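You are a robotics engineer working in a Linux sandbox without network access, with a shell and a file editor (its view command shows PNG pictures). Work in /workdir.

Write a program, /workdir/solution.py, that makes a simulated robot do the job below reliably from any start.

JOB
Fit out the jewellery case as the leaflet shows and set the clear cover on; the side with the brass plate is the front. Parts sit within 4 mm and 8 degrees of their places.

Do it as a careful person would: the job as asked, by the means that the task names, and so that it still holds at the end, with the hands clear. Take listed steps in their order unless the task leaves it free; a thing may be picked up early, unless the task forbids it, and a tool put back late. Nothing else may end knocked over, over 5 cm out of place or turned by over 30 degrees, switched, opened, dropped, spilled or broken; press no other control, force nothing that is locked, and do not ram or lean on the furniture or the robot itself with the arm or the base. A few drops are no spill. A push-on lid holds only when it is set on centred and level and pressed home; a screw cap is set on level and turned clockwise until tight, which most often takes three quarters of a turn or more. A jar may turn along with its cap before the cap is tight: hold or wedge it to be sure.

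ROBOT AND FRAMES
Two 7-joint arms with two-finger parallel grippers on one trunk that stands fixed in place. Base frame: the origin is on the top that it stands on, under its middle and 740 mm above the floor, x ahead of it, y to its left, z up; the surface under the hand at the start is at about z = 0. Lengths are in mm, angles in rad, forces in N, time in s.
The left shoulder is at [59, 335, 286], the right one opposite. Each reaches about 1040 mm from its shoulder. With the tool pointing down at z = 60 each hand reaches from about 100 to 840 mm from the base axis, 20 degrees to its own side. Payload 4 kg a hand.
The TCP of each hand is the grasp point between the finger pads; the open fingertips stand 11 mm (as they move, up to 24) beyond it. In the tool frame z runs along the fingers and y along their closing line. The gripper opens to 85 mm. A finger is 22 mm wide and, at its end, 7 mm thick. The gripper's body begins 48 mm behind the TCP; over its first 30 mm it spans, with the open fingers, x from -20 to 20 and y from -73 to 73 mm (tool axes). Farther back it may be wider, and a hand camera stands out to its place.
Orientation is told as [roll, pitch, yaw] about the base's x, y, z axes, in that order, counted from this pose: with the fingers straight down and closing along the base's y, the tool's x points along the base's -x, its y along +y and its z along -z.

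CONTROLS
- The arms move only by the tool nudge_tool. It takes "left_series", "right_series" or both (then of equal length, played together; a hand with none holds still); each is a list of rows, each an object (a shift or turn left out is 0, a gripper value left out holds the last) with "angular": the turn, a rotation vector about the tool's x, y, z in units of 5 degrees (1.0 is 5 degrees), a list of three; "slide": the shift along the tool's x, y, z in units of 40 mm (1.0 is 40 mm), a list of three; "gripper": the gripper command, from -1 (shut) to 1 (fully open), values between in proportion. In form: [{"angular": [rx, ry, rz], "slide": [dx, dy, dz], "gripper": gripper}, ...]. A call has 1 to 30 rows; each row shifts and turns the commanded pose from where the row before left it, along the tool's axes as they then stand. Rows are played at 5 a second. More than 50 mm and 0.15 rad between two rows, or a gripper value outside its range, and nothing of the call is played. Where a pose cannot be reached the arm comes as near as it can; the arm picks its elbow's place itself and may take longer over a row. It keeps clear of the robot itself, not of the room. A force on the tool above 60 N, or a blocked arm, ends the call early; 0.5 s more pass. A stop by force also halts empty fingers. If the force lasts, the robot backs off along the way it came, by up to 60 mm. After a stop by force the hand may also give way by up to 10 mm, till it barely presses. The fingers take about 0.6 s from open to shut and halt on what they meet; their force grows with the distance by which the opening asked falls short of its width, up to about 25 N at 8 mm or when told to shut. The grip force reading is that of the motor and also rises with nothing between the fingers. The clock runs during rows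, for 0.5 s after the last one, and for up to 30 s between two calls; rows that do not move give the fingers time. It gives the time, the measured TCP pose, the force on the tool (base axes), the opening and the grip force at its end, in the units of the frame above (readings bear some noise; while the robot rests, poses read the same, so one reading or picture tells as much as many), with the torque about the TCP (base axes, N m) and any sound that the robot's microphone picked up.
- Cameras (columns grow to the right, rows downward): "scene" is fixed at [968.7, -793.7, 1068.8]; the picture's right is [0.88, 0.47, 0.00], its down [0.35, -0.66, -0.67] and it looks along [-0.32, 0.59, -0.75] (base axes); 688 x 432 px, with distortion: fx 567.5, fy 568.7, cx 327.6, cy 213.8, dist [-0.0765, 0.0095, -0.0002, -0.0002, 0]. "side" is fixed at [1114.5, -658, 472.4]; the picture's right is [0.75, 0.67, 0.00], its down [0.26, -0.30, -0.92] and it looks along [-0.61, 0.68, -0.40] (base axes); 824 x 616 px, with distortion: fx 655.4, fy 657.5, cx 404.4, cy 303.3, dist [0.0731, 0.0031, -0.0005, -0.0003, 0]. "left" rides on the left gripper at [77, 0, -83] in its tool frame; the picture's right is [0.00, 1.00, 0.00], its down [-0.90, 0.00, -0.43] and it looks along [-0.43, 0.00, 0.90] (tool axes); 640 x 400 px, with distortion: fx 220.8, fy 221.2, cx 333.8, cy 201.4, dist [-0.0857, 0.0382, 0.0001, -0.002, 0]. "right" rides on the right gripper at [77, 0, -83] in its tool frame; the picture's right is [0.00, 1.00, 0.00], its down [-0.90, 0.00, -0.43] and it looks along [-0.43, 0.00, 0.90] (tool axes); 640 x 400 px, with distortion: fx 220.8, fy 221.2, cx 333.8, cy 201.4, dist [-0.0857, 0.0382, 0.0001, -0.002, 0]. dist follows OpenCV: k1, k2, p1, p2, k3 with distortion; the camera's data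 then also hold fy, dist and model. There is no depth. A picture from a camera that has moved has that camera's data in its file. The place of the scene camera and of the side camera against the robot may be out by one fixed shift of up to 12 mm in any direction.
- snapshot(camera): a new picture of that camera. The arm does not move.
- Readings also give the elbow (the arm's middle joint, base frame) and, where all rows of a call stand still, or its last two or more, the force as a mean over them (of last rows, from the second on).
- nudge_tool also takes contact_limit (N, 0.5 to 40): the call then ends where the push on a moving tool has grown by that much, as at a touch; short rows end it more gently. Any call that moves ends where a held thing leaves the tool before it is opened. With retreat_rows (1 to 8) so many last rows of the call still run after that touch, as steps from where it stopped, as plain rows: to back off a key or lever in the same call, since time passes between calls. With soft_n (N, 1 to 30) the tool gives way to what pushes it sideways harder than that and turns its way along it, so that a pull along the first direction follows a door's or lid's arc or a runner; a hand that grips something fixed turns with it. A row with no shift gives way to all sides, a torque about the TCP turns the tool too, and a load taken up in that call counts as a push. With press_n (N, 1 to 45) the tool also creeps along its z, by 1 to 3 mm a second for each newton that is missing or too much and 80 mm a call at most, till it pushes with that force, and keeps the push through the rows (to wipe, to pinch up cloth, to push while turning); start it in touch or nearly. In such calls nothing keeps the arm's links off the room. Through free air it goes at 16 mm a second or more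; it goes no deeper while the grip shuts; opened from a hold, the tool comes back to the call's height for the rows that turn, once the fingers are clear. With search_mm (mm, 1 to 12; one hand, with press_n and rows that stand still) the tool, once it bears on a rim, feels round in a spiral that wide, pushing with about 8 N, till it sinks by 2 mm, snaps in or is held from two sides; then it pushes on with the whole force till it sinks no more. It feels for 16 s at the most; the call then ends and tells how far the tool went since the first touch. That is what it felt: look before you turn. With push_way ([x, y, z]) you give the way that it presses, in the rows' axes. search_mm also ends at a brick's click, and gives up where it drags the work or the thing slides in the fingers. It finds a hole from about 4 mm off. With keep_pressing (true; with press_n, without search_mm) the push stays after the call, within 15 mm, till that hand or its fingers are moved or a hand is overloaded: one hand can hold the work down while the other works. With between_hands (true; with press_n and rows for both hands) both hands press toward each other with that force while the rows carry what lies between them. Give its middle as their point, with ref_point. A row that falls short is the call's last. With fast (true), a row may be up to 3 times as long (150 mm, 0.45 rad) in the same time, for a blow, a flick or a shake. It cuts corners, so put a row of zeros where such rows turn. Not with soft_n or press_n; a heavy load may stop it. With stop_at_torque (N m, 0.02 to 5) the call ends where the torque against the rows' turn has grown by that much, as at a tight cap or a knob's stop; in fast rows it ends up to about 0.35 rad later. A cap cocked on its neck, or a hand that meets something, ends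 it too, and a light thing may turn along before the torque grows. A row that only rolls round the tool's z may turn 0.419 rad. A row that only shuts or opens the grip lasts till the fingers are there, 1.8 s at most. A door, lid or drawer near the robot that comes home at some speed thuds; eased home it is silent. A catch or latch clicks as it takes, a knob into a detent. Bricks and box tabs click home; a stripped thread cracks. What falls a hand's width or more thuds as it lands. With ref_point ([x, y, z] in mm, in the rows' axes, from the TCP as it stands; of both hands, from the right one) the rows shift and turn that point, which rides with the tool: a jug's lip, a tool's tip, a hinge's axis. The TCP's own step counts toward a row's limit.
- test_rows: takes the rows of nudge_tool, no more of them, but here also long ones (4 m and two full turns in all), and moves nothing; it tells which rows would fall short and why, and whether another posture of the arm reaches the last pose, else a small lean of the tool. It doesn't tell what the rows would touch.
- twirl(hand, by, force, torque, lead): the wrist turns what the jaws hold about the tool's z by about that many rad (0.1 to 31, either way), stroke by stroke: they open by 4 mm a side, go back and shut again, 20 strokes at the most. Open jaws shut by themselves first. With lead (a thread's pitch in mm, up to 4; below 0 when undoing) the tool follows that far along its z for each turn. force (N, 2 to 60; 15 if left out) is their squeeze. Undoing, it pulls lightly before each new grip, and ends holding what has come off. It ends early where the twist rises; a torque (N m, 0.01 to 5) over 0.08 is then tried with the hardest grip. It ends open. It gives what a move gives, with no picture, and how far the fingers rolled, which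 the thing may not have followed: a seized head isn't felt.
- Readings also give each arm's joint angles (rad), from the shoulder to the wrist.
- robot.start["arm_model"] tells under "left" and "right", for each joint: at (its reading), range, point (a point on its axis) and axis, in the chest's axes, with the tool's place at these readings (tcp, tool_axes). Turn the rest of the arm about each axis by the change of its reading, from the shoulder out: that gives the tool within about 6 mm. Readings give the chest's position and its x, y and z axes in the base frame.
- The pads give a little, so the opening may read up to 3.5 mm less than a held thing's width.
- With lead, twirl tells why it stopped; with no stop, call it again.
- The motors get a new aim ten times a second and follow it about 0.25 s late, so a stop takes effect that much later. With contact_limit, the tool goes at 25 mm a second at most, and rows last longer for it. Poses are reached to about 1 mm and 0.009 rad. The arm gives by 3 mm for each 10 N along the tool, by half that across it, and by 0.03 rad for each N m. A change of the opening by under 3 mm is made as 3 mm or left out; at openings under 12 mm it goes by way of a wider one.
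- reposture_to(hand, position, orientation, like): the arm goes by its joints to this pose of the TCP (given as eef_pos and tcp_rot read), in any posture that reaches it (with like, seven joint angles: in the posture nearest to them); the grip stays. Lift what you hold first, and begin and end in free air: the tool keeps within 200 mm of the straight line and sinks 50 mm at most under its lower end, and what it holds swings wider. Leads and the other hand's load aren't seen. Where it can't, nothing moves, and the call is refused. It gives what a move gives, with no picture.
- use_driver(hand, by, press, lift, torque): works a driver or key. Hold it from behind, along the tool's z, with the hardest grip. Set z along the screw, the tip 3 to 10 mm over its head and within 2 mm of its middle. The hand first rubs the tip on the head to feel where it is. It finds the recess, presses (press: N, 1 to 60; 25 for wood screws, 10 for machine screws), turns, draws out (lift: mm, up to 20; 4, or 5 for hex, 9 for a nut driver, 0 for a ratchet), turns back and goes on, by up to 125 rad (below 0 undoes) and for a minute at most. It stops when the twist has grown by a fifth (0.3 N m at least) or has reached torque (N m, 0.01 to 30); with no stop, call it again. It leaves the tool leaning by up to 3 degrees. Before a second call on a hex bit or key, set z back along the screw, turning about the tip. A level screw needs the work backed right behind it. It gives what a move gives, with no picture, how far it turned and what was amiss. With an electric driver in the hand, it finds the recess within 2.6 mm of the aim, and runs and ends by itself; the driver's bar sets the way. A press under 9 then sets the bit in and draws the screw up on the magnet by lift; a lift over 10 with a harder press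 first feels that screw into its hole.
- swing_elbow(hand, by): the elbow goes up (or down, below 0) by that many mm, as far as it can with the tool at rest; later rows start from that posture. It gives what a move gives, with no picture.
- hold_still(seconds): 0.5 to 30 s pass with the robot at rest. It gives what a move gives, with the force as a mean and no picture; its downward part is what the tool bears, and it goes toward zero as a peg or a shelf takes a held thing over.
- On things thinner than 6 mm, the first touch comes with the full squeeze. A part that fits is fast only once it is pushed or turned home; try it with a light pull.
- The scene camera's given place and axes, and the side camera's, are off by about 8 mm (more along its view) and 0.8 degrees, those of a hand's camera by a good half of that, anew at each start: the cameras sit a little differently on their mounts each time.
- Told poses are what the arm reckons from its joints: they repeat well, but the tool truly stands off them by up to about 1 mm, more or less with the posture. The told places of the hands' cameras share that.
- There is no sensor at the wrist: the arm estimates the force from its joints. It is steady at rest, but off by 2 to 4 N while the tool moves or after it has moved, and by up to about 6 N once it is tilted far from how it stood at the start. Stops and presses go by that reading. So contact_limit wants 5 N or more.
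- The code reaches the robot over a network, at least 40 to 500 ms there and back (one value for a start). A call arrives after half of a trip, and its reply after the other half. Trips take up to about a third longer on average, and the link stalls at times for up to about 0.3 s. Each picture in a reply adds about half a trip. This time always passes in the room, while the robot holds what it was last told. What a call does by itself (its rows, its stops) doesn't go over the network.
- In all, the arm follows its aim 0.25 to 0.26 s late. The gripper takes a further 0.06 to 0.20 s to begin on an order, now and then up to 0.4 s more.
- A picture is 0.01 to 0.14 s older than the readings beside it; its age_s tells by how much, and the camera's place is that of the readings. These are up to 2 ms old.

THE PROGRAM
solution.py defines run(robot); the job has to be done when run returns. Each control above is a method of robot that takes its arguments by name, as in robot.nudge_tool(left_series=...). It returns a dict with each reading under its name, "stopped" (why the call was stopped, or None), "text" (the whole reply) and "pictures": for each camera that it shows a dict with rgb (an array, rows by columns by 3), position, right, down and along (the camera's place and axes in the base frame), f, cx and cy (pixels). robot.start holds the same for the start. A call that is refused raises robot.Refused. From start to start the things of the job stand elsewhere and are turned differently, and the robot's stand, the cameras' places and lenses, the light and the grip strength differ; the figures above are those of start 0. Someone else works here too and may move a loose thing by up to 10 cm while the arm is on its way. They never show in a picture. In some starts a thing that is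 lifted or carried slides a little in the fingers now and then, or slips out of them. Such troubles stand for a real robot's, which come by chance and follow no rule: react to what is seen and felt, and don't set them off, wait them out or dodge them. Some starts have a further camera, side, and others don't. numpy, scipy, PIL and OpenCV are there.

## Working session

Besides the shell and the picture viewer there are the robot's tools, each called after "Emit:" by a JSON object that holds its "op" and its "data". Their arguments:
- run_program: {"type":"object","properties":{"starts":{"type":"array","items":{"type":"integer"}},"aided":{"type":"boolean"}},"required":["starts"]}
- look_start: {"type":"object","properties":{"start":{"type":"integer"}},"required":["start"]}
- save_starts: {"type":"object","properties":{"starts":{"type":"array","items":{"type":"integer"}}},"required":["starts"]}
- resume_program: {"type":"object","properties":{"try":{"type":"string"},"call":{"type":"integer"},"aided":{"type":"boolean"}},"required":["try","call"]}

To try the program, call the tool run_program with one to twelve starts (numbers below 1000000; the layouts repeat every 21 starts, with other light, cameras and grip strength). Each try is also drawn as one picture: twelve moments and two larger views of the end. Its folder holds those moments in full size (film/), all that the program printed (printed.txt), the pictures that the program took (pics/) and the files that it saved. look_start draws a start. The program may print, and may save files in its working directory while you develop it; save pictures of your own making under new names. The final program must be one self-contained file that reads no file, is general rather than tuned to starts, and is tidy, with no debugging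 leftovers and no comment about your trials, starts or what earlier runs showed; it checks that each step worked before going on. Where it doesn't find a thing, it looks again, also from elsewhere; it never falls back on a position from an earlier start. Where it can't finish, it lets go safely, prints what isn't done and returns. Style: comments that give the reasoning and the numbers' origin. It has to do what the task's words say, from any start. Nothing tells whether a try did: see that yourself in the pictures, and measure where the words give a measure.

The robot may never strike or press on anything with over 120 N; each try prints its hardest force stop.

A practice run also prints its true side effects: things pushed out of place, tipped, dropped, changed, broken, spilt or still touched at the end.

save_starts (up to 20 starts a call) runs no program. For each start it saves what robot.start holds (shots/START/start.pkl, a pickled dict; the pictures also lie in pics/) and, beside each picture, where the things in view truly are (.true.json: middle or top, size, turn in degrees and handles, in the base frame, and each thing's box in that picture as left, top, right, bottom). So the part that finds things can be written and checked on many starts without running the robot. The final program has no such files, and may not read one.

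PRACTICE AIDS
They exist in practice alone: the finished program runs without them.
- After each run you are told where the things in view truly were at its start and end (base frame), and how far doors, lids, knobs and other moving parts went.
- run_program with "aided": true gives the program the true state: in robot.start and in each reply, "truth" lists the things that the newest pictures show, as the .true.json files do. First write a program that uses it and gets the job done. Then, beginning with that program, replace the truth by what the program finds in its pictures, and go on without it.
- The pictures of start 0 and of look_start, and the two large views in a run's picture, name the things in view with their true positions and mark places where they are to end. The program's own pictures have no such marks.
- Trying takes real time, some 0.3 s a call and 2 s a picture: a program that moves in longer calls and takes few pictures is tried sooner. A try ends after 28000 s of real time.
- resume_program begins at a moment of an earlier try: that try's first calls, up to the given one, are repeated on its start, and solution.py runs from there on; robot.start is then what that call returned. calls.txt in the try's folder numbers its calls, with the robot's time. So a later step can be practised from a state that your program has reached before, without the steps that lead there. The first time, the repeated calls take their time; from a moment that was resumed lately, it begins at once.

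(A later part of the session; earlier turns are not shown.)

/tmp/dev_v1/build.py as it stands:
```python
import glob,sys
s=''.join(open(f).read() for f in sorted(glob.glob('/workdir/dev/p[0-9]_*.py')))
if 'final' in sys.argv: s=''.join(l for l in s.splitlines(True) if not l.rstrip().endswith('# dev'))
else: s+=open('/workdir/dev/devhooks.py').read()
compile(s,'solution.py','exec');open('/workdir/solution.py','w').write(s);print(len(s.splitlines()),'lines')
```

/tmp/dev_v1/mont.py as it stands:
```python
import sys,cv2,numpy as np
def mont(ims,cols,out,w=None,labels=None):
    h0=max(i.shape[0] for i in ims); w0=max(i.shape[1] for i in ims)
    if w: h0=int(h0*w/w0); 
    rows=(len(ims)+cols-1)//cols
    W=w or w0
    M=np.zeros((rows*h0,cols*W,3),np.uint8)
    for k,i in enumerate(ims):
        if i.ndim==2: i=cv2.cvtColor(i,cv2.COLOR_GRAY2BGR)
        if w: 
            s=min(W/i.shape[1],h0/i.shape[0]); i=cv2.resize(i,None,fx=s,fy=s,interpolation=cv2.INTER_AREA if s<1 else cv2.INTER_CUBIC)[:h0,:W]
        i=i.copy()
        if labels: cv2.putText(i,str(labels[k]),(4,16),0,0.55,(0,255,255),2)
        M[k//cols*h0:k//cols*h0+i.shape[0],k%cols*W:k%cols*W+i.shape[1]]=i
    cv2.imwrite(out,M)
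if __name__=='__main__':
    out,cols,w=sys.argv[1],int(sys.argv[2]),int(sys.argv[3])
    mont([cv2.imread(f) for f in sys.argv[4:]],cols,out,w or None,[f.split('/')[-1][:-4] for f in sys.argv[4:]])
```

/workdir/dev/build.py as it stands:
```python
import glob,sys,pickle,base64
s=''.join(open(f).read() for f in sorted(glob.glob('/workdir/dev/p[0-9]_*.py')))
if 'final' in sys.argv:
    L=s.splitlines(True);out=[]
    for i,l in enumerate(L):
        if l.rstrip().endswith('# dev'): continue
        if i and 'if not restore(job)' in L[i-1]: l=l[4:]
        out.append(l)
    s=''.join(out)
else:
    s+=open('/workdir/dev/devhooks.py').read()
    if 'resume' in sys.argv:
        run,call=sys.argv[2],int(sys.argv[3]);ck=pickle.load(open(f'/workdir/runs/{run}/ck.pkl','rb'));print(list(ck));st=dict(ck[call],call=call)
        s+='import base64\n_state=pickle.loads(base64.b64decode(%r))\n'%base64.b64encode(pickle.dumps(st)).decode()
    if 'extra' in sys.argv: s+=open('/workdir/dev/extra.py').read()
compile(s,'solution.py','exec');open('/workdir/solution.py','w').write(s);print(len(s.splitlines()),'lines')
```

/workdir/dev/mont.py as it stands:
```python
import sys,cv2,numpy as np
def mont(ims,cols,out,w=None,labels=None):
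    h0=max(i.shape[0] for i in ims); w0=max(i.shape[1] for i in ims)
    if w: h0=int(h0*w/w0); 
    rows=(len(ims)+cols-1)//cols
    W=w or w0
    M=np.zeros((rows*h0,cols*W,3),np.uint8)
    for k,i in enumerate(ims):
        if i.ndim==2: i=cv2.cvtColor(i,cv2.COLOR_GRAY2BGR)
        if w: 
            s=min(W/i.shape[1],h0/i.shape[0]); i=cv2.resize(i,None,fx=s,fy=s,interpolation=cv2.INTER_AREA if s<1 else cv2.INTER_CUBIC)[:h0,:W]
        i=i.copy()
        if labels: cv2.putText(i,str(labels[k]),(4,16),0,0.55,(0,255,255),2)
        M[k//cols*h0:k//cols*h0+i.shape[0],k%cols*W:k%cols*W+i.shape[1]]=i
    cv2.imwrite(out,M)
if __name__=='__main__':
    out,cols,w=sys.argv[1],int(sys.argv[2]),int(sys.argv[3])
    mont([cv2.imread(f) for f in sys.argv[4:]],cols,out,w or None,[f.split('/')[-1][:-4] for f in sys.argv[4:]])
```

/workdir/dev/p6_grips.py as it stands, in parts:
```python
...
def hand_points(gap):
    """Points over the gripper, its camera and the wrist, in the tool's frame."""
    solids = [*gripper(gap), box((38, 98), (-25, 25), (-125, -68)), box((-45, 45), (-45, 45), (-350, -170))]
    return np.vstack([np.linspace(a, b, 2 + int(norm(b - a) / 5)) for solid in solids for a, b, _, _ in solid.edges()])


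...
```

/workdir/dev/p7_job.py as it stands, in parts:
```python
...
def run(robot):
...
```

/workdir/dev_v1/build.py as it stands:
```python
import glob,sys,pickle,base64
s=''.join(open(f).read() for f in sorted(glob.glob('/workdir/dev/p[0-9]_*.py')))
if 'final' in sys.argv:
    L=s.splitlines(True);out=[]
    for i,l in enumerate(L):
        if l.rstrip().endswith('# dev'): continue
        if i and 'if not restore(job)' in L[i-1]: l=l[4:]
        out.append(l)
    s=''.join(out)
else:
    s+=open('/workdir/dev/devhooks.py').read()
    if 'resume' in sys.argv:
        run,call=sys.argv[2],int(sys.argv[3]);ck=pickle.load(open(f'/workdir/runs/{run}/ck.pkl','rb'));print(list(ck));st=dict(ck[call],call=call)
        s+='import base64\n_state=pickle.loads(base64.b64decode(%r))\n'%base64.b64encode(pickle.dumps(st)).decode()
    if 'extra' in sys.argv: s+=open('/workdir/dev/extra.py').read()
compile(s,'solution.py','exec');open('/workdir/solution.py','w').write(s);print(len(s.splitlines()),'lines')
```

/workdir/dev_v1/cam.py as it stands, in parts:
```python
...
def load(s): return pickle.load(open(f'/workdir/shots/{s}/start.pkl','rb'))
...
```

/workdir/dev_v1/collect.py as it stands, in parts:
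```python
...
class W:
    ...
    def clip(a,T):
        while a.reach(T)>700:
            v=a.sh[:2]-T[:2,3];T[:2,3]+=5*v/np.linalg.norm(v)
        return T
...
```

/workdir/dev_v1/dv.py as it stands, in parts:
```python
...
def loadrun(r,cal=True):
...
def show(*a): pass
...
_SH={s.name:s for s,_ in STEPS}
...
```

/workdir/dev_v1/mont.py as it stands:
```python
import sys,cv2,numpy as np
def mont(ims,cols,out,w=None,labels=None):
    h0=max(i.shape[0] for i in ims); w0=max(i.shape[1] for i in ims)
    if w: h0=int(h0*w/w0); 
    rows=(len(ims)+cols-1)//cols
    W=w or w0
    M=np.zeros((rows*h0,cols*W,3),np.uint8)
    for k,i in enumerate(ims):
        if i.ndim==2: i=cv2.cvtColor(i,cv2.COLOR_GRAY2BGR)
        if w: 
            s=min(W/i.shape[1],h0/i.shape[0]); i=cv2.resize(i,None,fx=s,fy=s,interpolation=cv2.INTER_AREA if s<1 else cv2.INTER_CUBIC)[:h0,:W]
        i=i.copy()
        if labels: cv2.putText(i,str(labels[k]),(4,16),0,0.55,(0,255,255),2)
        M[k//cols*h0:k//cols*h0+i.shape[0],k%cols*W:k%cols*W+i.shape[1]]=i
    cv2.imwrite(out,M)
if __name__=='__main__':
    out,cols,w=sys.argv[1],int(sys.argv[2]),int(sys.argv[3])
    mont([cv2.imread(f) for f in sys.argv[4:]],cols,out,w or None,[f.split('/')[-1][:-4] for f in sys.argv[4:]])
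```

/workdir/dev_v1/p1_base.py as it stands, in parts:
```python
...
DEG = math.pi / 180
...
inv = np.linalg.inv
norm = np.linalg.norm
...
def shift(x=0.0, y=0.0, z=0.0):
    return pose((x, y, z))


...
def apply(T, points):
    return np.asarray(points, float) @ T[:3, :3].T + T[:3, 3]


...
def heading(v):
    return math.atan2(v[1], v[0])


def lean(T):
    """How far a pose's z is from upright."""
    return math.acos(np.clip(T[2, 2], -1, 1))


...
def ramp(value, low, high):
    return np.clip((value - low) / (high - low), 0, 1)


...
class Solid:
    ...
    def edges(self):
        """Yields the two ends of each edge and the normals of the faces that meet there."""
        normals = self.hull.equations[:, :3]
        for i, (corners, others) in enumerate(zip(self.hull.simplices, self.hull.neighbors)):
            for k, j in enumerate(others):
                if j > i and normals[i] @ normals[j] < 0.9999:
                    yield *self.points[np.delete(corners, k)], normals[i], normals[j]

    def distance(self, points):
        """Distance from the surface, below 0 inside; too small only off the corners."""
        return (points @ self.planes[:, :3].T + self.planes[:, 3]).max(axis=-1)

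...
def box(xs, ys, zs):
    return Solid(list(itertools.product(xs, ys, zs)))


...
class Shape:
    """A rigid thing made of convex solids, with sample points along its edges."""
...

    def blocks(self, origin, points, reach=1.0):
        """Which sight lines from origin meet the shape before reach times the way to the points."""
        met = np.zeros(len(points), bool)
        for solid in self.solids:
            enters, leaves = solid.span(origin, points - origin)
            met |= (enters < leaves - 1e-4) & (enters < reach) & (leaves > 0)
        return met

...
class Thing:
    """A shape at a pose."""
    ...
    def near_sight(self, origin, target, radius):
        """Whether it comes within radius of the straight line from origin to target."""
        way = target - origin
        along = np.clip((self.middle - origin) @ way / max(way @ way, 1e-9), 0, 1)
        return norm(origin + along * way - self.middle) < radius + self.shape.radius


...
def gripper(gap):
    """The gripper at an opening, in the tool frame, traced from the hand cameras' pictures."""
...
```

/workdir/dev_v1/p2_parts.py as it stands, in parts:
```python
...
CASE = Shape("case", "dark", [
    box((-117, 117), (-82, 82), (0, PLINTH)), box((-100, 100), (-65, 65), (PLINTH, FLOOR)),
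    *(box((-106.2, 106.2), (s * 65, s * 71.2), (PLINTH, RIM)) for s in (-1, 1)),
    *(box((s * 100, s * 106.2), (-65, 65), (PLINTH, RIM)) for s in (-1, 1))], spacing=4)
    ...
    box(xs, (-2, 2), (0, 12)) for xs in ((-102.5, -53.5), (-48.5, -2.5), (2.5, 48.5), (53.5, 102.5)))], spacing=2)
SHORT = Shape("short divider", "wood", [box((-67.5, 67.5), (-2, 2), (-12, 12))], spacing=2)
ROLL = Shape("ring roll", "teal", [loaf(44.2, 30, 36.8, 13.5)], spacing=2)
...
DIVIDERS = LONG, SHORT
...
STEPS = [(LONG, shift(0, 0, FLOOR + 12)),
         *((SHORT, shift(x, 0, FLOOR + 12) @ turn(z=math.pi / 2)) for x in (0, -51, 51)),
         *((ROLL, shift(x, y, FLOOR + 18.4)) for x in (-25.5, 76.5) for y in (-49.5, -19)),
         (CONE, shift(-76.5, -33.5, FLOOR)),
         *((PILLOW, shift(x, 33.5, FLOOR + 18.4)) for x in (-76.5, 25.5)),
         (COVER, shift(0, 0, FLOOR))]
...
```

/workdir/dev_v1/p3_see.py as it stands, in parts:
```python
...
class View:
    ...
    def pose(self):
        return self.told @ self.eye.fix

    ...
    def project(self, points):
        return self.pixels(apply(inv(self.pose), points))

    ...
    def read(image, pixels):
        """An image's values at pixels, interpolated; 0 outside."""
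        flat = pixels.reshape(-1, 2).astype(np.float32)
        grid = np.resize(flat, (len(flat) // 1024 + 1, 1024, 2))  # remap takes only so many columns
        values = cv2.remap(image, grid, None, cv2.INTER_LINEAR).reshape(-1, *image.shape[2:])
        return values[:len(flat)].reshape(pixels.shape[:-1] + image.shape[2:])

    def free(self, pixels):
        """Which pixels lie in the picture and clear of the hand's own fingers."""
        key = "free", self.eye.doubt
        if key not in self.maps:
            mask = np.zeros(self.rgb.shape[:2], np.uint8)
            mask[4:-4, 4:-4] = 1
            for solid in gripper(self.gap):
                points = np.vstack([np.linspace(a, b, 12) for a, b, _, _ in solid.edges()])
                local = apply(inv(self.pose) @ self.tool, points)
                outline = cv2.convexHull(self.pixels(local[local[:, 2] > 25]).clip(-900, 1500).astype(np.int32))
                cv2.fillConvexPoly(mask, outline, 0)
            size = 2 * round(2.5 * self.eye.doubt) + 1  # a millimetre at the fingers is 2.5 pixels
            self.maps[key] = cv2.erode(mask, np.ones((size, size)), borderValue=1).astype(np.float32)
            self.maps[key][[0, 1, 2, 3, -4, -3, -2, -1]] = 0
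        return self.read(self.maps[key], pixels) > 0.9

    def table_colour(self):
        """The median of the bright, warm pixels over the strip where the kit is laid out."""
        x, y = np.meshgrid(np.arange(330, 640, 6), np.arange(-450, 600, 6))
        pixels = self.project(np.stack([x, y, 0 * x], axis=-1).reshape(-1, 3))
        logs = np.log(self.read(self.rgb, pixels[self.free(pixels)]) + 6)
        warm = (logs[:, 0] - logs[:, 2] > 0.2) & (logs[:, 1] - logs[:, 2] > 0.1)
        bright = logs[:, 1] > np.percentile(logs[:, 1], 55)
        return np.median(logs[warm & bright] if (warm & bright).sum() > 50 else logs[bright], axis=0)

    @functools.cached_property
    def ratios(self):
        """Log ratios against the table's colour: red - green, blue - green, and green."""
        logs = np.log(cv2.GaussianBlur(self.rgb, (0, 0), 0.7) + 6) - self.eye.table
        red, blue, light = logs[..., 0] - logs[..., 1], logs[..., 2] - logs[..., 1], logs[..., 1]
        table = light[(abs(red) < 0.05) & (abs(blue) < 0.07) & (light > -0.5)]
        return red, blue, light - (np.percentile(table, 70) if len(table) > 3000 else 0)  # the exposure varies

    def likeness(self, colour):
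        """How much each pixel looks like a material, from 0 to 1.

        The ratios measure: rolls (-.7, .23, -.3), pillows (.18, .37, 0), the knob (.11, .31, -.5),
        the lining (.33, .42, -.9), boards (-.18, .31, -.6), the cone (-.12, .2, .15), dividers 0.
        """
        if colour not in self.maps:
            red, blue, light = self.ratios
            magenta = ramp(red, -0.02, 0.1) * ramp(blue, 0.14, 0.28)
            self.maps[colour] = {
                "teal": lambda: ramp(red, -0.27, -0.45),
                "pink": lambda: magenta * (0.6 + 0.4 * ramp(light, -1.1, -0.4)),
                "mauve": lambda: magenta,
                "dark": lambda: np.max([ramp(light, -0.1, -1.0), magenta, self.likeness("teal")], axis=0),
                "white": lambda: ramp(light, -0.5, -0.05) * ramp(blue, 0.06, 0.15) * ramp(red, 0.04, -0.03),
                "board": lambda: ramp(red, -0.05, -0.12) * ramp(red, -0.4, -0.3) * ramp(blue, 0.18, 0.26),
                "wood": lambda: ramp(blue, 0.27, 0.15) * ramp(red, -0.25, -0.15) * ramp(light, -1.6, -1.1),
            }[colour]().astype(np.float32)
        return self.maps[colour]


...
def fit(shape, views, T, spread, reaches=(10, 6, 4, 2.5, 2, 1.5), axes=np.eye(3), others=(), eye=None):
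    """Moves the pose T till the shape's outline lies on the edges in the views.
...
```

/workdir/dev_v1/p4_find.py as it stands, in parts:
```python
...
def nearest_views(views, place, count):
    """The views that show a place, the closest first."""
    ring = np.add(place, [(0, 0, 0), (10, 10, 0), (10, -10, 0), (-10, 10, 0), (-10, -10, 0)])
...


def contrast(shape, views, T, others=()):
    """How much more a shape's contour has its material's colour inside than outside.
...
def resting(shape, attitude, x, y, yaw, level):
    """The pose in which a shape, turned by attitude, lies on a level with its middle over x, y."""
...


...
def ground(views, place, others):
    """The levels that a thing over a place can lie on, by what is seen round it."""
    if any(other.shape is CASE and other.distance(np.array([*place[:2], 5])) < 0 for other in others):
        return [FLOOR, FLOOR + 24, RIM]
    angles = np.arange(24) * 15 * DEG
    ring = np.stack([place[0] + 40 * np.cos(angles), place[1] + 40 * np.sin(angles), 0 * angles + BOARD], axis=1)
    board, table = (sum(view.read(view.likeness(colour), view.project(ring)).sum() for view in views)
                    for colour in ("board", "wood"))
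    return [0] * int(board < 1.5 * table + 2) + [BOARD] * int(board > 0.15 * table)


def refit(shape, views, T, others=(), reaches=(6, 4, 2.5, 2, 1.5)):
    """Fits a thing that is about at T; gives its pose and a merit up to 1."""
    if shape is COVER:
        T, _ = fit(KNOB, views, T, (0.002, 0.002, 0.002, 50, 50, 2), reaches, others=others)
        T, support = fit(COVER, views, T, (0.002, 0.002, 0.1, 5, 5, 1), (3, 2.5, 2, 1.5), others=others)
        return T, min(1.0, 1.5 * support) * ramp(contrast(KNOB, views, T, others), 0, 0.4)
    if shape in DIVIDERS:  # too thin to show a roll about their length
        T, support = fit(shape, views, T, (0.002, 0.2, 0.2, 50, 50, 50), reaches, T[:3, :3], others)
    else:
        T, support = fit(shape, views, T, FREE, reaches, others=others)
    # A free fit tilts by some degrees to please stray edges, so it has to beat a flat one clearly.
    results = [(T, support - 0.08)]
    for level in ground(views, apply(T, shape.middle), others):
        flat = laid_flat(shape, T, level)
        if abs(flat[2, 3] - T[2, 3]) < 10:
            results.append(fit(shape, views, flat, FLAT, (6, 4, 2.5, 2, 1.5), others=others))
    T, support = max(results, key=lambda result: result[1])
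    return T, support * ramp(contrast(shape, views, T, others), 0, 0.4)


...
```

```bash
cd /workdir; python3 dev/build.py; cat > dev/t23.py <<'E'
from dv import *
for r in sorted(glob.glob('/workdir/runs/016_*/sc.pkl')):
    sc=pickle.load(open(r,'rb'));print(r.split('/')[-2])
    for i,e in enumerate(sc):
        if e['tag']=='survey': print('  ',i,'survey',e['views'][0],e['seated']);continue
        t=e['truth'];print('  ',i,e['tag'],e['name'],e['views'][0],e['seated'],t['centre'],t['yaw'],t.get('tilt'))
print(t)
E
cd dev; python3 t23.py
```

```text
1316 lines
016_start44
   0 start ring roll 19 0 [607.0, -348.0, 23.0] -160.0 13
   1 mid short divider 35 0 [542.0, 118.0, 11.0] 165.0 96
   2 near ring roll 43 0 [540.0, -169.0, 25.0] -121.0 0
   3 near watch pillow 51 0 [536.0, 322.0, 25.0] 32.0 0
   4 near ring cone 59 0 [507.0, -248.0, 30.0] -180.0 0
   5 mid ring roll 67 0 [610.0, -167.0, 20.0] -142.0 84
   6 survey 70 0
   7 near cover 83 0 [416.0, -253.0, 51.0] 102.0 3
016_start45
   0 start ring roll 17 0 [734.0, -128.0, 15.0] 72.0 90
   1 mid long divider 25 0 [486.0, 314.0, 6.0] 14.0 95
   2 near short divider 33 0 [585.0, 327.0, 9.0] -175.0 107
   3 mid short divider 41 0 [585.0, 323.0, 8.0] -174.0 106
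   4 near ring roll 49 0 [632.0, -133.0, 21.0] -147.0 90
   5 near watch pillow 57 0 [639.0, 457.0, 34.0] -90.0 48
   6 near ring cone 65 0 [593.0, -76.0, 30.0] -176.0 0
   7 mid ring roll 73 0 [541.0, 171.0, 27.0] 75.0 90
   8 survey 76 0
   9 near cover 89 0 [485.0, -76.0, 47.0] 90.0 0
016_start46
   0 start ring roll 17 0 [606.0, -317.0, 24.0] 131.0 14
   1 case ring roll 70 5 [433.0, -37.0, 41.0] 36.0 77
   2 case ring cone 78 5 [463.0, 26.0, 66.0] -95.0 14
   3 case watch pillow 86 5 [577.0, 188.0, 29.0] -171.0 90
   4 near ring roll 94 5 [606.0, -317.0, 24.0] 131.0 14
   5 survey 97 5
   6 case cover 110 5 [498.0, -29.0, 74.0] 92.0 16
016_start48
   0 start ring roll 17 0 [646.0, -197.0, 22.0] -94.0 11
   1 start watch pillow 21 0 [660.0, 350.0, 22.0] 83.0 12
   2 mid long divider 29 0 [449.0, 75.0, 43.0] 88.0 14
   3 near short divider 37 0 [542.0, 201.0, 18.0] 179.0 0
   4 mid short divider 45 0 [532.0, 93.0, 18.0] -180.0 0
   5 near ring roll 53 0 [554.0, -375.0, 30.0] 94.0 17
   6 near watch pillow 61 0 [568.0, 290.0, 29.0] 30.0 90
   7 near ring cone 69 0 [545.0, -298.0, 30.0] 164.0 0
   8 mid ring roll 77 0 [569.0, -245.0, 21.0] -119.0 90
   9 survey 80 0
   10 near cover 93 0 [435.0, -301.0, 47.0] 89.0 0
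016_start49
   0 start ring roll 17 0 [743.0, -189.0, 15.0] -99.0 90
016_start50
   0 start watch pillow 17 0 [708.0, 337.0, 24.0] -70.0 9
   1 near short divider 25 0 [593.0, 262.0, 13.0] 180.0 64
   2 mid short divider 33 0 [561.0, 134.0, 11.0] -163.0 99
   3 near ring roll 41 0 [656.0, -182.0, 25.0] 176.0 0
   4 near watch pillow 49 0 [557.0, 328.0, 25.0] 104.0 0
   5 near ring cone 57 0 [590.0, -247.0, 30.0] -165.0 0
   6 mid ring roll 65 0 [661.0, -115.0, 15.0] -137.0 90
   7 survey 68 0
   8 near cover 81 0 [483.0, -256.0, 47.0] 91.0 0
016_start51
   0 near long divider 23 0 [472.0, 418.0, 8.0] 82.0 90
   1 near short divider 31 0 [593.0, 359.0, 18.0] 169.0 0
   2 mid short divider 39 0 [610.0, 309.0, 2.0] 172.0 90
   3 near ring roll 47 0 [609.0, 74.0, 19.0] -32.0 0
   4 near watch pillow 55 0 [641.0, 527.0, 25.0] 95.0 0
   5 near ring cone 63 0 [598.0, -56.0, 30.0] -180.0 0
   6 mid ring roll 71 0 [578.0, 175.0, 35.0] 51.0 90
   7 survey 74 0
   8 near cover 87 0 [485.0, -67.0, 47.0] 94.0 0
016_start53
   0 start ring roll 17 0 [603.0, -420.0, 21.0] 93.0 9
016_start54
   0 start ring roll 19 0 [742.0, 13.0, 15.0] -90.0 90
016_start56
   0 start ring roll 17 0 [559.0, -156.0, 24.0] -127.0 14
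   1 near long divider 25 0 [373.0, 214.0, 18.0] 91.0 0
   2 near short divider 33 0 [493.0, 242.0, 18.0] -180.0 0
   3 mid short divider 41 0 [495.0, 116.0, 24.0] -178.0 0
   4 near ring roll 49 0 [560.0, -316.0, 25.0] 180.0 0
   5 near watch pillow 57 0 [556.0, 302.0, 30.0] -105.0 16
   6 near ring cone 65 0 [503.0, -237.0, 30.0] -168.0 0
   7 mid ring roll 73 0 [559.0, -162.0, 25.0] -129.0 0
   8 survey 76 0
   9 near cover 89 0 [415.0, -225.0, 52.0] 92.0 3
016_start59
   0 start ring roll 17 0 [705.0, -176.0, 24.0] 38.0 14
016_start62
   0 start watch pillow 17 0 [613.0, 392.0, 22.0] -171.0 12
   1 near long divider 25 0 [388.0, 216.0, 8.0] 91.0 90
   2 near short divider 33 0 [495.0, 230.0, 18.0] 180.0 0
   3 mid short divider 41 0 [503.0, 123.0, 2.0] -177.0 90
   4 near ring roll 49 0 [533.0, -174.0, 25.0] -79.0 0
   5 near watch pillow 57 0 [471.0, 206.0, 34.0] 91.0 104
   6 near ring cone 65 0 [512.0, -257.0, 30.0] -179.0 0
   7 mid ring roll 73 0 [533.0, -174.0, 25.0] -79.0 0
   8 survey 76 0
   9 near cover 89 0 [413.0, -241.0, 50.0] 89.0 2
{'name': 'case cover', 'centre': [413.0, -241.0, 50.0], 'size': [224.0, 154.0, 82.0], 'yaw': 89.0, 'tilt': 2, 'foot_top_z': [6.0, 94.0]}
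```

```bash
cd /workdir/dev; cat > t24.py <<'E'
from dv import *
ims=[];lab=[]
for r in sorted(glob.glob('/workdir/runs/016_*/sc.pkl')):
    sc=pickle.load(open(r,'rb'));run=r.split('/')[-2];V,eyes,_=loadrun(run)
    for i,e in enumerate(sc):
        if e['tag']=='survey' or 'divider' not in e['name']: continue
        t=e['truth']
        if t['tilt']==0 and t['centre'][2]==18: continue
        v=V[e['views'][1]];q=v.project(np.array(t['centre']));x0=int(np.clip(q[0]-160,0,320));y0=int(np.clip(q[1]-130,0,140))
        ims.append((255*(v.rgb/255)**.8)[y0:y0+260,x0:x0+320,::-1].astype(np.uint8));lab.append(f"{run[-2:]}.{i} t{t['tilt']} z{t['centre'][2]:.0f}")
mont(ims,4,'/workdir/v/a.jpg',400,lab)
E
python3 t24.py
```

```text
(no output)
```

View /workdir/v/a.jpg

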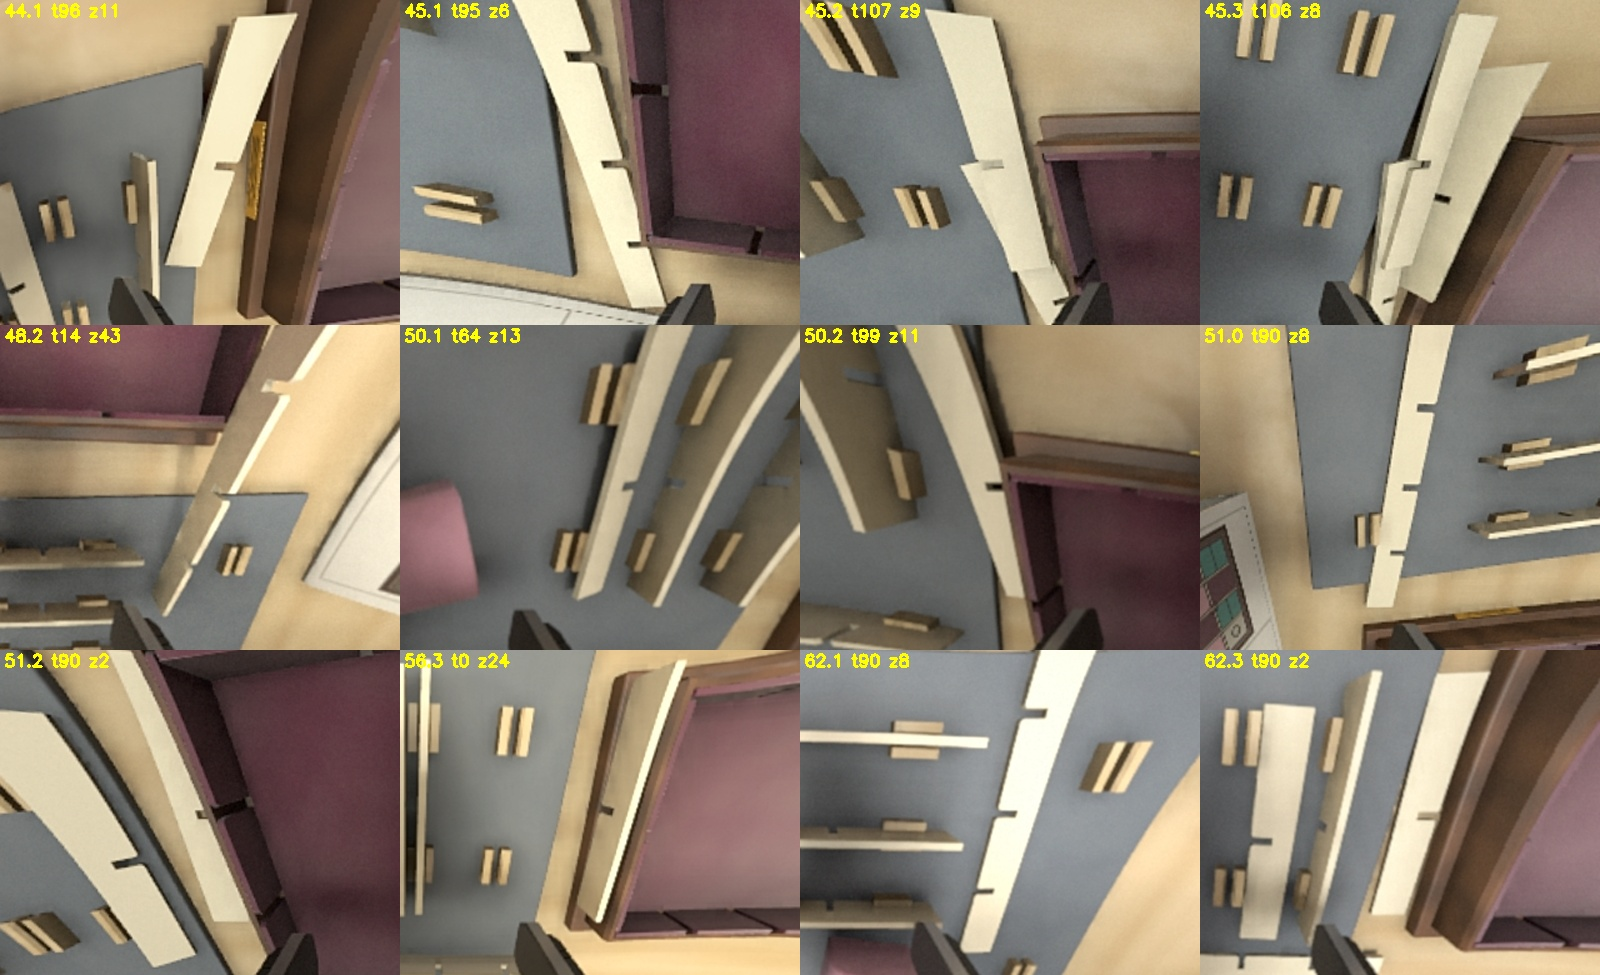

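```bash
cd /workdir/dev; cat > t25.py <<'E'
from dv import *
ims=[];lab=[]
for run,i in (('016_start44',1),('016_start45',1),('016_start48',2),('016_start50',2),('016_start51',2),('016_start62',3)):
    sc=pickle.load(open(f'/workdir/runs/{run}/sc.pkl','rb'));V,eyes,_=loadrun(run)
    e=sc[i];t=e['truth'];c=np.array(t['centre'])
    sv=[V[k] for k in next(x for x in sc if x['tag']=='survey')['views']]
    for v in (V[e['views'][0]],nearest_views(sv,c,1)[0]):
        red,blue,light=v.ratios
        cream=ramp(blue-red,0.07,0.15)*ramp(light,-0.45,-0.2)*ramp(red,0.03,-0.02)*ramp(red,-0.35,-0.25)
        L=np.maximum(0.5*v.likeness('wood'),cream)
        q=v.project(c);x0=int(np.clip(q[0]-160,0,320));y0=int(np.clip(q[1]-130,0,140))
        ims.append((255*(v.rgb/255)**.8)[y0:y0+260,x0:x0+320,::-1].astype(np.uint8));lab.append(run[-2:])
        ims.append((255*L[y0:y0+260,x0:x0+320]).astype(np.uint8));lab.append('')
mont(ims,4,'/workdir/v/a.jpg',320,lab)
E
python3 t25.py
```

```text
(no output)
```

View /workdir/v/a.jpg

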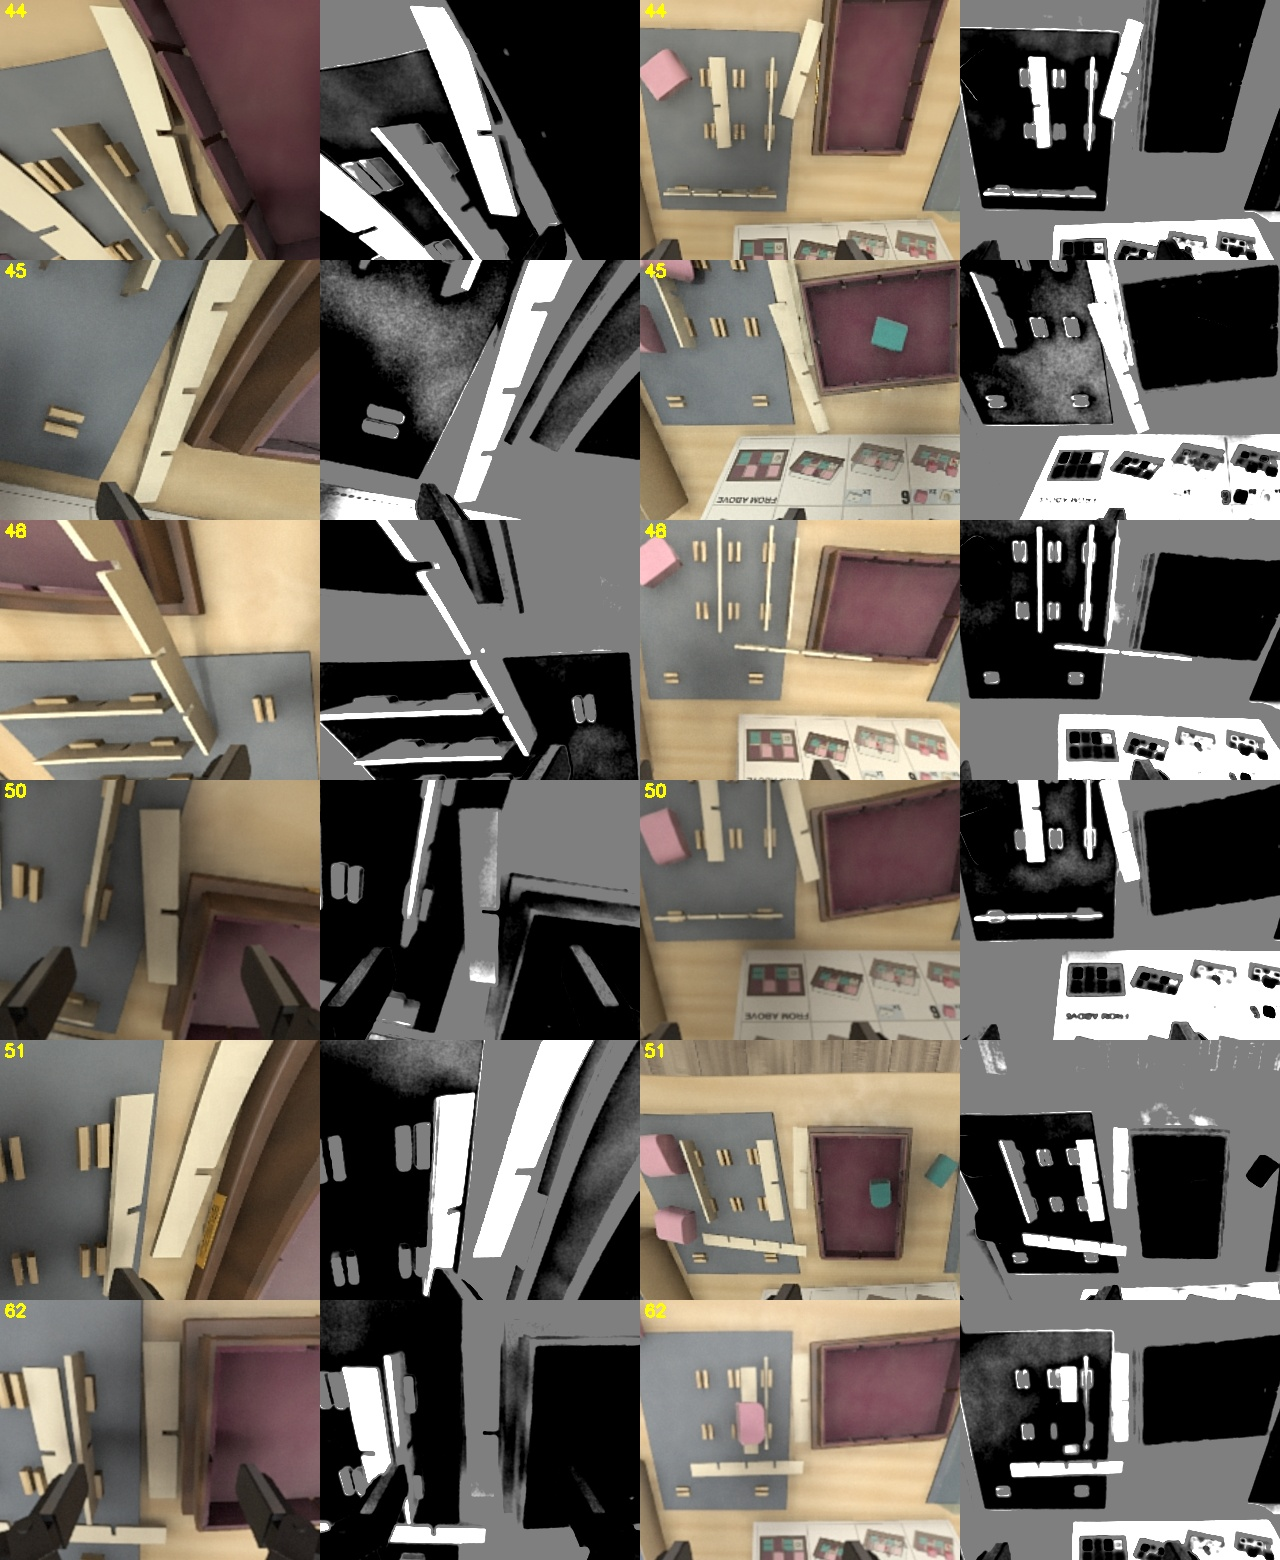

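```bash
cd /workdir/dev; cp -r /workdir/dev /workdir/dev_v2 2>/dev/null; python3 - <<'E'
import re
def sub(f,a,b,n=1):
    s=open(f).read();assert s.count(a)>=1,(f,a);open(f,'w').write(s.replace(a,b) if n==0 else s.replace(a,b,n))
sub('p2_parts.py','''SHORT = Shape("short divider", "wood", [box((-67.5, 67.5), (-2, 2), (-12, 12))], spacing=2)''',
'''SHORT = Shape("short divider", "wood", [box((-67.5, 67.5), (-2, 2), (0.5, 12)), *(
    box(xs, (-2, 2), (-12, 0.5)) for xs in ((-67.5, -2.5), (2.5, 67.5)))], spacing=2)''')
sub('p1_base.py','''    def blocks(self, origin, points, reach=1.0):''','''    @functools.cached_property
    def skin(self):
        """Points spread evenly over the surface, and the normals there, as long as each one's share of it."""
        corners = np.vstack([s.points[s.hull.simplices] for s in self.solids])
        normals = np.vstack([s.hull.equations[:, :3] for s in self.solids])
        areas = norm(np.cross(corners[:, 1] - corners[:, 0], corners[:, 2] - corners[:, 0]), axis=1) / 2
        which = np.searchsorted(np.cumsum(areas), np.linspace(0, areas.sum(), 300, endpoint=False))
        points = np.einsum("ij,ijk->ik", np.random.default_rng(0).dirichlet((1, 1, 1), 300), corners[which])
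        outer = self.distance(points + 0.1 * normals[which]) > 0
        return points[outer], normals[which][outer] / outer.sum()

    def blocks(self, origin, points, reach=1.0):''')
sub('p3_see.py','''            mask = np.zeros(self.rgb.shape[:2], np.uint8)
            mask[4:-4, 4:-4] = 1
            for solid in gripper(self.gap):
                points = np.vstack([np.linspace(a, b, 12) for a, b, _, _ in solid.edges()])
                local = apply(inv(self.pose) @ self.tool, points)
                outline = cv2.convexHull(self.pixels(local[local[:, 2] > 25]).clip(-900, 1500).astype(np.int32))
                cv2.fillConvexPoly(mask, outline, 0)
            size = 2 * round(2.5 * self.eye.doubt) + 1  # a millimetre at the fingers is 2.5 pixels
            self.maps[key] = cv2.erode(mask, np.ones((size, size)), borderValue=1).astype(np.float32)
            self.maps[key][[0, 1, 2, 3, -4, -3, -2, -1]] = 0
        return self.read(self.maps[key], pixels) > 0.9
''','''            size = 2 * round(2.5 * self.eye.doubt) + 1  # a millimetre at the fingers is 2.5 pixels
            hidden = cv2.dilate(self.silhouette(gripper(self.gap), self.tool), np.ones((size, size)))
            self.maps[key] = np.pad(1 - hidden[4:-4, 4:-4], 4)
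        return self.read(self.maps[key], pixels) > 0.9
''')
sub('p3_see.py','''    def free(self, pixels):''','''    def silhouette(self, solids, T):
        """A picture that is 1 where solids at the pose T show."""
        mask = np.zeros(self.rgb.shape[:2], np.float32)
        for solid in solids:
            local = apply(inv(self.pose) @ T, solid.wire)
            pixels = self.pixels(local[local[:, 2] > 25]).clip(-900, 1500).astype(np.int32)
            if len(pixels):
                cv2.fillConvexPoly(mask, cv2.convexHull(pixels), 1)
        return mask

    def free(self, pixels):''')
sub('p1_base.py','''    def distance(self, points):
        """Distance from the surface''','''    @functools.cached_property
    def wire(self):
        """Points along the edges, 5 mm apart at most."""
        return np.vstack([np.linspace(a, b, 2 + int(norm(b - a) / 5)) for a, b, _, _ in self.edges()])

    def distance(self, points):
        """Distance from the surface''')
sub('p6_grips.py','''np.vstack([np.linspace(a, b, 2 + int(norm(b - a) / 5)) for solid in solids for a, b, _, _ in solid.edges()])''','np.vstack([solid.wire for solid in solids])')
sub('p3_see.py','''        the lining (.33, .42, -.9), boards (-.18, .31, -.6), the cone (-.12, .2, .15), dividers 0.
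''','''        the lining (.33, .42, -.9), boards (-.18, .31, -.6), the cone (-.12, .2, .15). A divider's
        upturned faces are cream (-.08, .12, .1); its upright ones are as tan as the table.
''')
sub('p3_see.py','''                "wood": lambda: ramp(blue, 0.27, 0.15) * ramp(red, -0.25, -0.15) * ramp(light, -1.6, -1.1),
''','''                "tan": lambda: ramp(blue, 0.27, 0.15) * ramp(red, -0.25, -0.15) * ramp(light, -1.6, -1.1),
                "cream": lambda: (ramp(blue - red, 0.06, 0.14) * ramp(red, 0.03, -0.02) * ramp(light, -1.0, -0.7)
                                  * np.maximum(ramp(blue - red, 0.38, 0.28), ramp(light, -0.1, 0.1))),
                "wood": lambda: np.maximum(0.55 * self.likeness("tan"), self.likeness("cream")),
''')
sub('p4_find.py','for colour in ("board", "wood"))','for colour in ("board", "tan"))')
E
cat > t25.py <<'E'
from dv import *
ims=[];lab=[]
for run,i in (('016_start45',1),('016_start48',2),('016_start50',2),('016_start62',3),('016_start62',1),('016_start56',3)):
    sc=pickle.load(open(f'/workdir/runs/{run}/sc.pkl','rb'));V,eyes,_=loadrun(run)
    e=sc[i];t=e['truth'];c=np.array(t['centre'])
    sv=[V[k] for k in next(x for x in sc if x['tag']=='survey')['views']]
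    for v in [V[k] for k in e['views']]+nearest_views(sv,c,1):
        L=v.likeness('wood')
        q=v.project(c);x0=int(np.clip(q[0]-160,0,320));y0=int(np.clip(q[1]-130,0,140))
        ims.append((255*L[y0:y0+260,x0:x0+320]).astype(np.uint8));lab.append(run[-2:])
mont(ims,6,'/workdir/v/a.jpg',240,lab)
E
python3 t25.py
```

```text
(no output)
```

View /workdir/v/a.jpg

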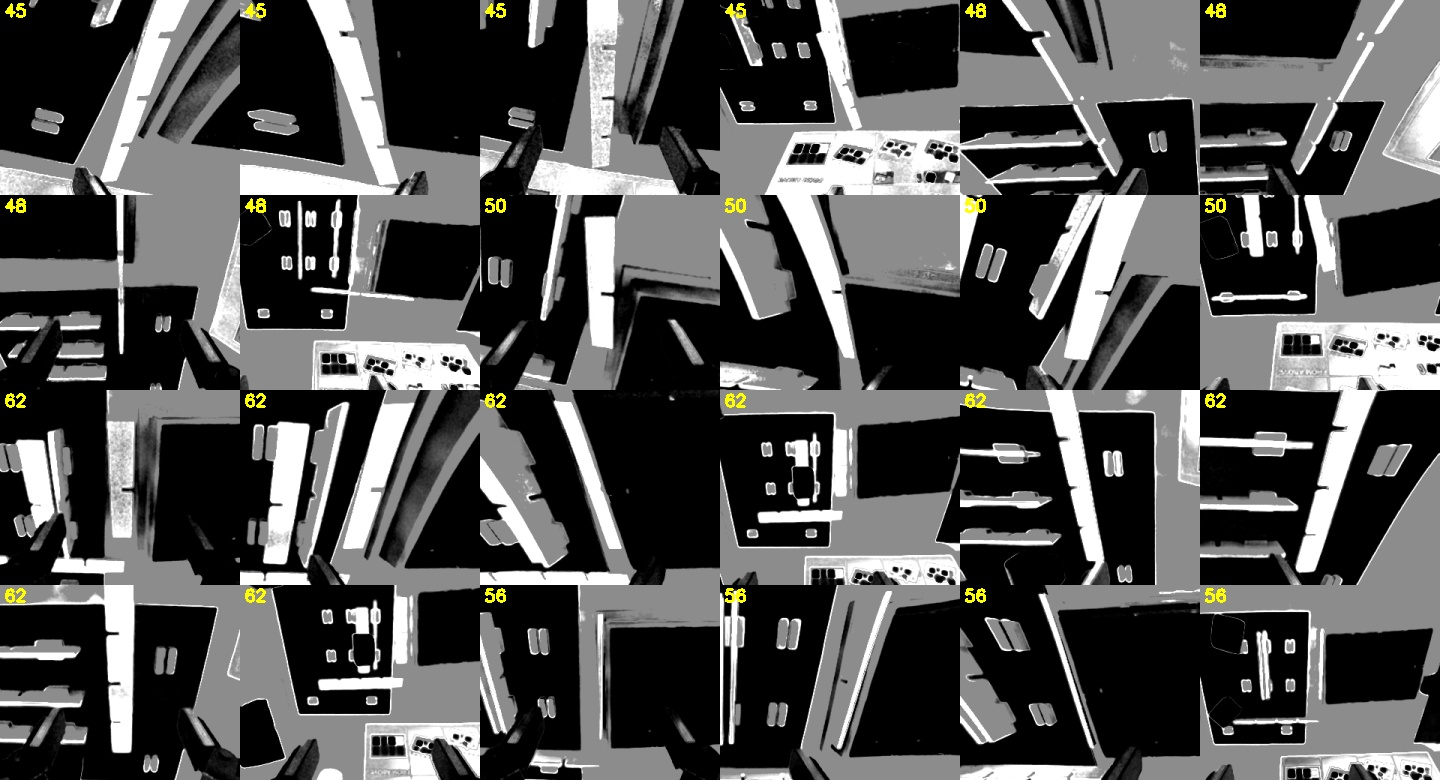

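```bash
cd /workdir/dev; cat > ed.py <<'E'
def sub(f,a,b,n=1):
    f='/workdir/dev/'+f;s=open(f).read();assert s.count(a)>=1,(f,a[:80]);open(f,'w').write(s.replace(a,b) if n==0 else s.replace(a,b,n))
def between(f,a,b,new):
    "replace from the start of a up to (not including) b"
    f='/workdir/dev/'+f;s=open(f).read();i=s.index(a);j=s.index(b,i+1) if b else len(s);open(f,'w').write(s[:i]+new+s[j:])
E
python3 - <<'E'
from ed import *
sub('p3_see.py','''                "cream": lambda: (ramp(blue - red, 0.06, 0.14) * ramp(red, 0.03, -0.02) * ramp(light, -1.0, -0.7)
                                  * np.maximum(ramp(blue - red, 0.38, 0.28), ramp(light, -0.1, 0.1))),
''','''                "cream": lambda: cv2.morphologyEx(  # opened, as a board's edge blurs to this hue too
                    ramp(blue - red, 0.06, 0.14) * np.maximum(ramp(blue - red, 0.38, 0.28), ramp(light, -0.1, 0.1))
                    * ramp(red, 0.03, -0.02) * ramp(light, -1.0, -0.7), cv2.MORPH_OPEN, np.ones((3, 3))),
''')
sub('p4_find.py','def refit(','''def tumble(shape, views, T, turns, others=()):
    """Searches at random round T, by about turns (about its axes), for the pose that covers most of its colour."""
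    random, (points, normals), maps = np.random.default_rng(0), shape.skin, []
    for view in views:
        evidence = 2 * view.likeness(shape.colour) - 1
        for other in others:
            if other.shape.colour == shape.colour and other.near_sight(view.pose[:3, 3], T[:3, 3], shape.radius):
                evidence = np.minimum(evidence, 1 - view.silhouette(other.shape.solids, other.T))
        maps.append(evidence * view.free(np.moveaxis(np.indices(evidence.shape)[::-1], 0, -1)))
    places, axes = apply(T, [shape.middle]), T[None, :3, :3]
    for scale in np.geomspace(1, 0.04, 12):
        parents = np.arange(400) % len(places)
        places = places[parents] + random.normal(0, 10 * scale, (400, 3))
        axes = axes[parents] @ Rotation.from_rotvec(random.normal(0, scale, (400, 3)) * turns).as_matrix()
        world = (points - shape.middle) @ axes.transpose(0, 2, 1) + places[:, None]
        outward, score = normals @ axes.transpose(0, 2, 1), 0
        for view, evidence in zip(views, maps):
            sight = view.pose[:3, 3] - world
            area = np.maximum((outward * sight).sum(axis=-1), 0) / norm(sight, axis=-1) ** 3
            score += (area * view.read(evidence, view.project(world))).sum(axis=1) * norm((view.pose - T)[:3, 3]) ** 2
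        best = np.argsort(-score)[:20]
        places, axes = places[best], axes[best]
    return pose(places[0], axes[0]) @ shift(*-shape.middle)


def refit(''')
E
cat > t26.py <<'E'
from dv import *
import sys
rng=np.random.default_rng(1)
def others_of(e):
    C=Thing(CASE,e['case']);return [C]+[Thing(s,C.T@T) for s,T in STEPS[:e['seated']]]+[Thing(_SH[n],T) for n,T in e['loose']]
def err(sh,T,t): return '(%.0f %.0f %.0f|%.0f tilt %.0f/%s)'%(*(apply(T,sh.middle)-t['centre']),(heading(T[:,0])/DEG-t['yaw']+90)%180-90,lean(T)/DEG,t['tilt'])
from dv import _SH
if __name__=='__main__':
  for r in sorted(glob.glob('/workdir/runs/016_*/sc.pkl')):
    sc=pickle.load(open(r,'rb'));run=r.split('/')[-2];V,eyes,_=loadrun(run)
    for i,e in enumerate(sc):
        if e['tag']=='survey' or sys.argv[1] not in e['name']: continue
        t=e['truth'];sh=_SH[e['name']];vs=[V[k] for k in e['views']];O=others_of(e);O=[o for o in O if norm(o.middle-t['centre'])>10]
        T0=resting(sh,np.eye(4),*(t['centre'][:2]+rng.normal(0,4,2)),t['yaw']*DEG+rng.normal(0,.05),6)
        t0=time.time();T=tumble(sh,vs,T0,(1.5,.15,.1) if sh in DIVIDERS else (1.2,1.2,1.2),O);t1=time.time()-t0
        T2,s=fit(sh,vs,T,(.2,.2,.2,50,50,50),(6,4,2.5,2,1.5),others=O)
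        print(run[-2:],i,e['name'][:5],err(sh,T,t),'->',err(sh,T2,t),'%.2f %.2f %.1fs'%(s,contrast(sh,vs,T2,O),t1))
E
python3 t26.py divider
```

```text
44 1 short (-1 1 2|1 tilt 102/96) -> (-0 2 0|-0 tilt 96/96) 0.95 0.69 0.4s
45 1 long  (-7 -3 2|-0 tilt 99/95) -> (-5 -3 1|0 tilt 96/95) 0.71 0.16 0.3s
45 2 short (0 -1 1|0 tilt 102/107) -> (0 -1 0|0 tilt 107/107) 0.80 0.19 0.3s
45 3 short (1 -6 2|4 tilt 84/106) -> (0 -2 1|0 tilt 74/106) 0.67 0.03 0.3s
48 2 long  (-0 -2 1|0 tilt 15/14) -> (-1 -1 -0|-0 tilt 14/14) 0.94 0.42 0.3s
48 3 short (-1 -2 1|0 tilt 1/0) -> (-1 -1 0|0 tilt 1/0) 0.98 0.60 0.3s
48 4 short (4 -22 -14|-4 tilt 101/0) -> (3 -20 -12|-4 tilt 98/0) 0.45 0.09 0.3s
50 1 short (2 0 1|0 tilt 67/64) -> (2 0 0|-0 tilt 65/64) 0.87 0.76 0.3s
50 2 short (1 -0 3|-0 tilt 105/99) -> (1 0 1|-0 tilt 102/99) 0.82 0.62 0.3s
51 0 long  (-1 -6 1|-0 tilt 94/90) -> (-1 -9 2|-0 tilt 101/90) 0.55 0.39 0.3s
51 1 short (-1 -32 -31|10 tilt 111/0) -> (0 -31 -35|12 tilt 100/0) 0.47 0.13 0.3s
51 2 short (4 3 6|2 tilt 90/90) -> (0 1 2|-0 tilt 100/90) 0.68 0.23 0.3s
56 1 long  (-1 11 2|-1 tilt 4/0) -> (-0 11 0|-0 tilt 0/0) 0.83 0.48 0.3s
56 2 short (-2 -0 1|1 tilt 178/0) -> (-0 -1 0|0 tilt 180/0) 0.93 0.66 0.3s
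56 3 short (3 5 6|2 tilt 143/0) -> (2 5 6|3 tilt 142/0) 0.56 0.24 0.3s
62 1 long  (0 -8 2|1 tilt 91/90) -> (-0 -6 1|0 tilt 89/90) 0.65 0.48 0.3s
62 2 short (-12 -20 -5|0 tilt 110/0) -> (-12 -20 -4|0 tilt 119/0) 0.91 0.66 0.3s
62 3 short (4 2 5|-1 tilt 63/90) -> (-1 -1 0|0 tilt 90/90) 0.92 0.42 0.3s
```

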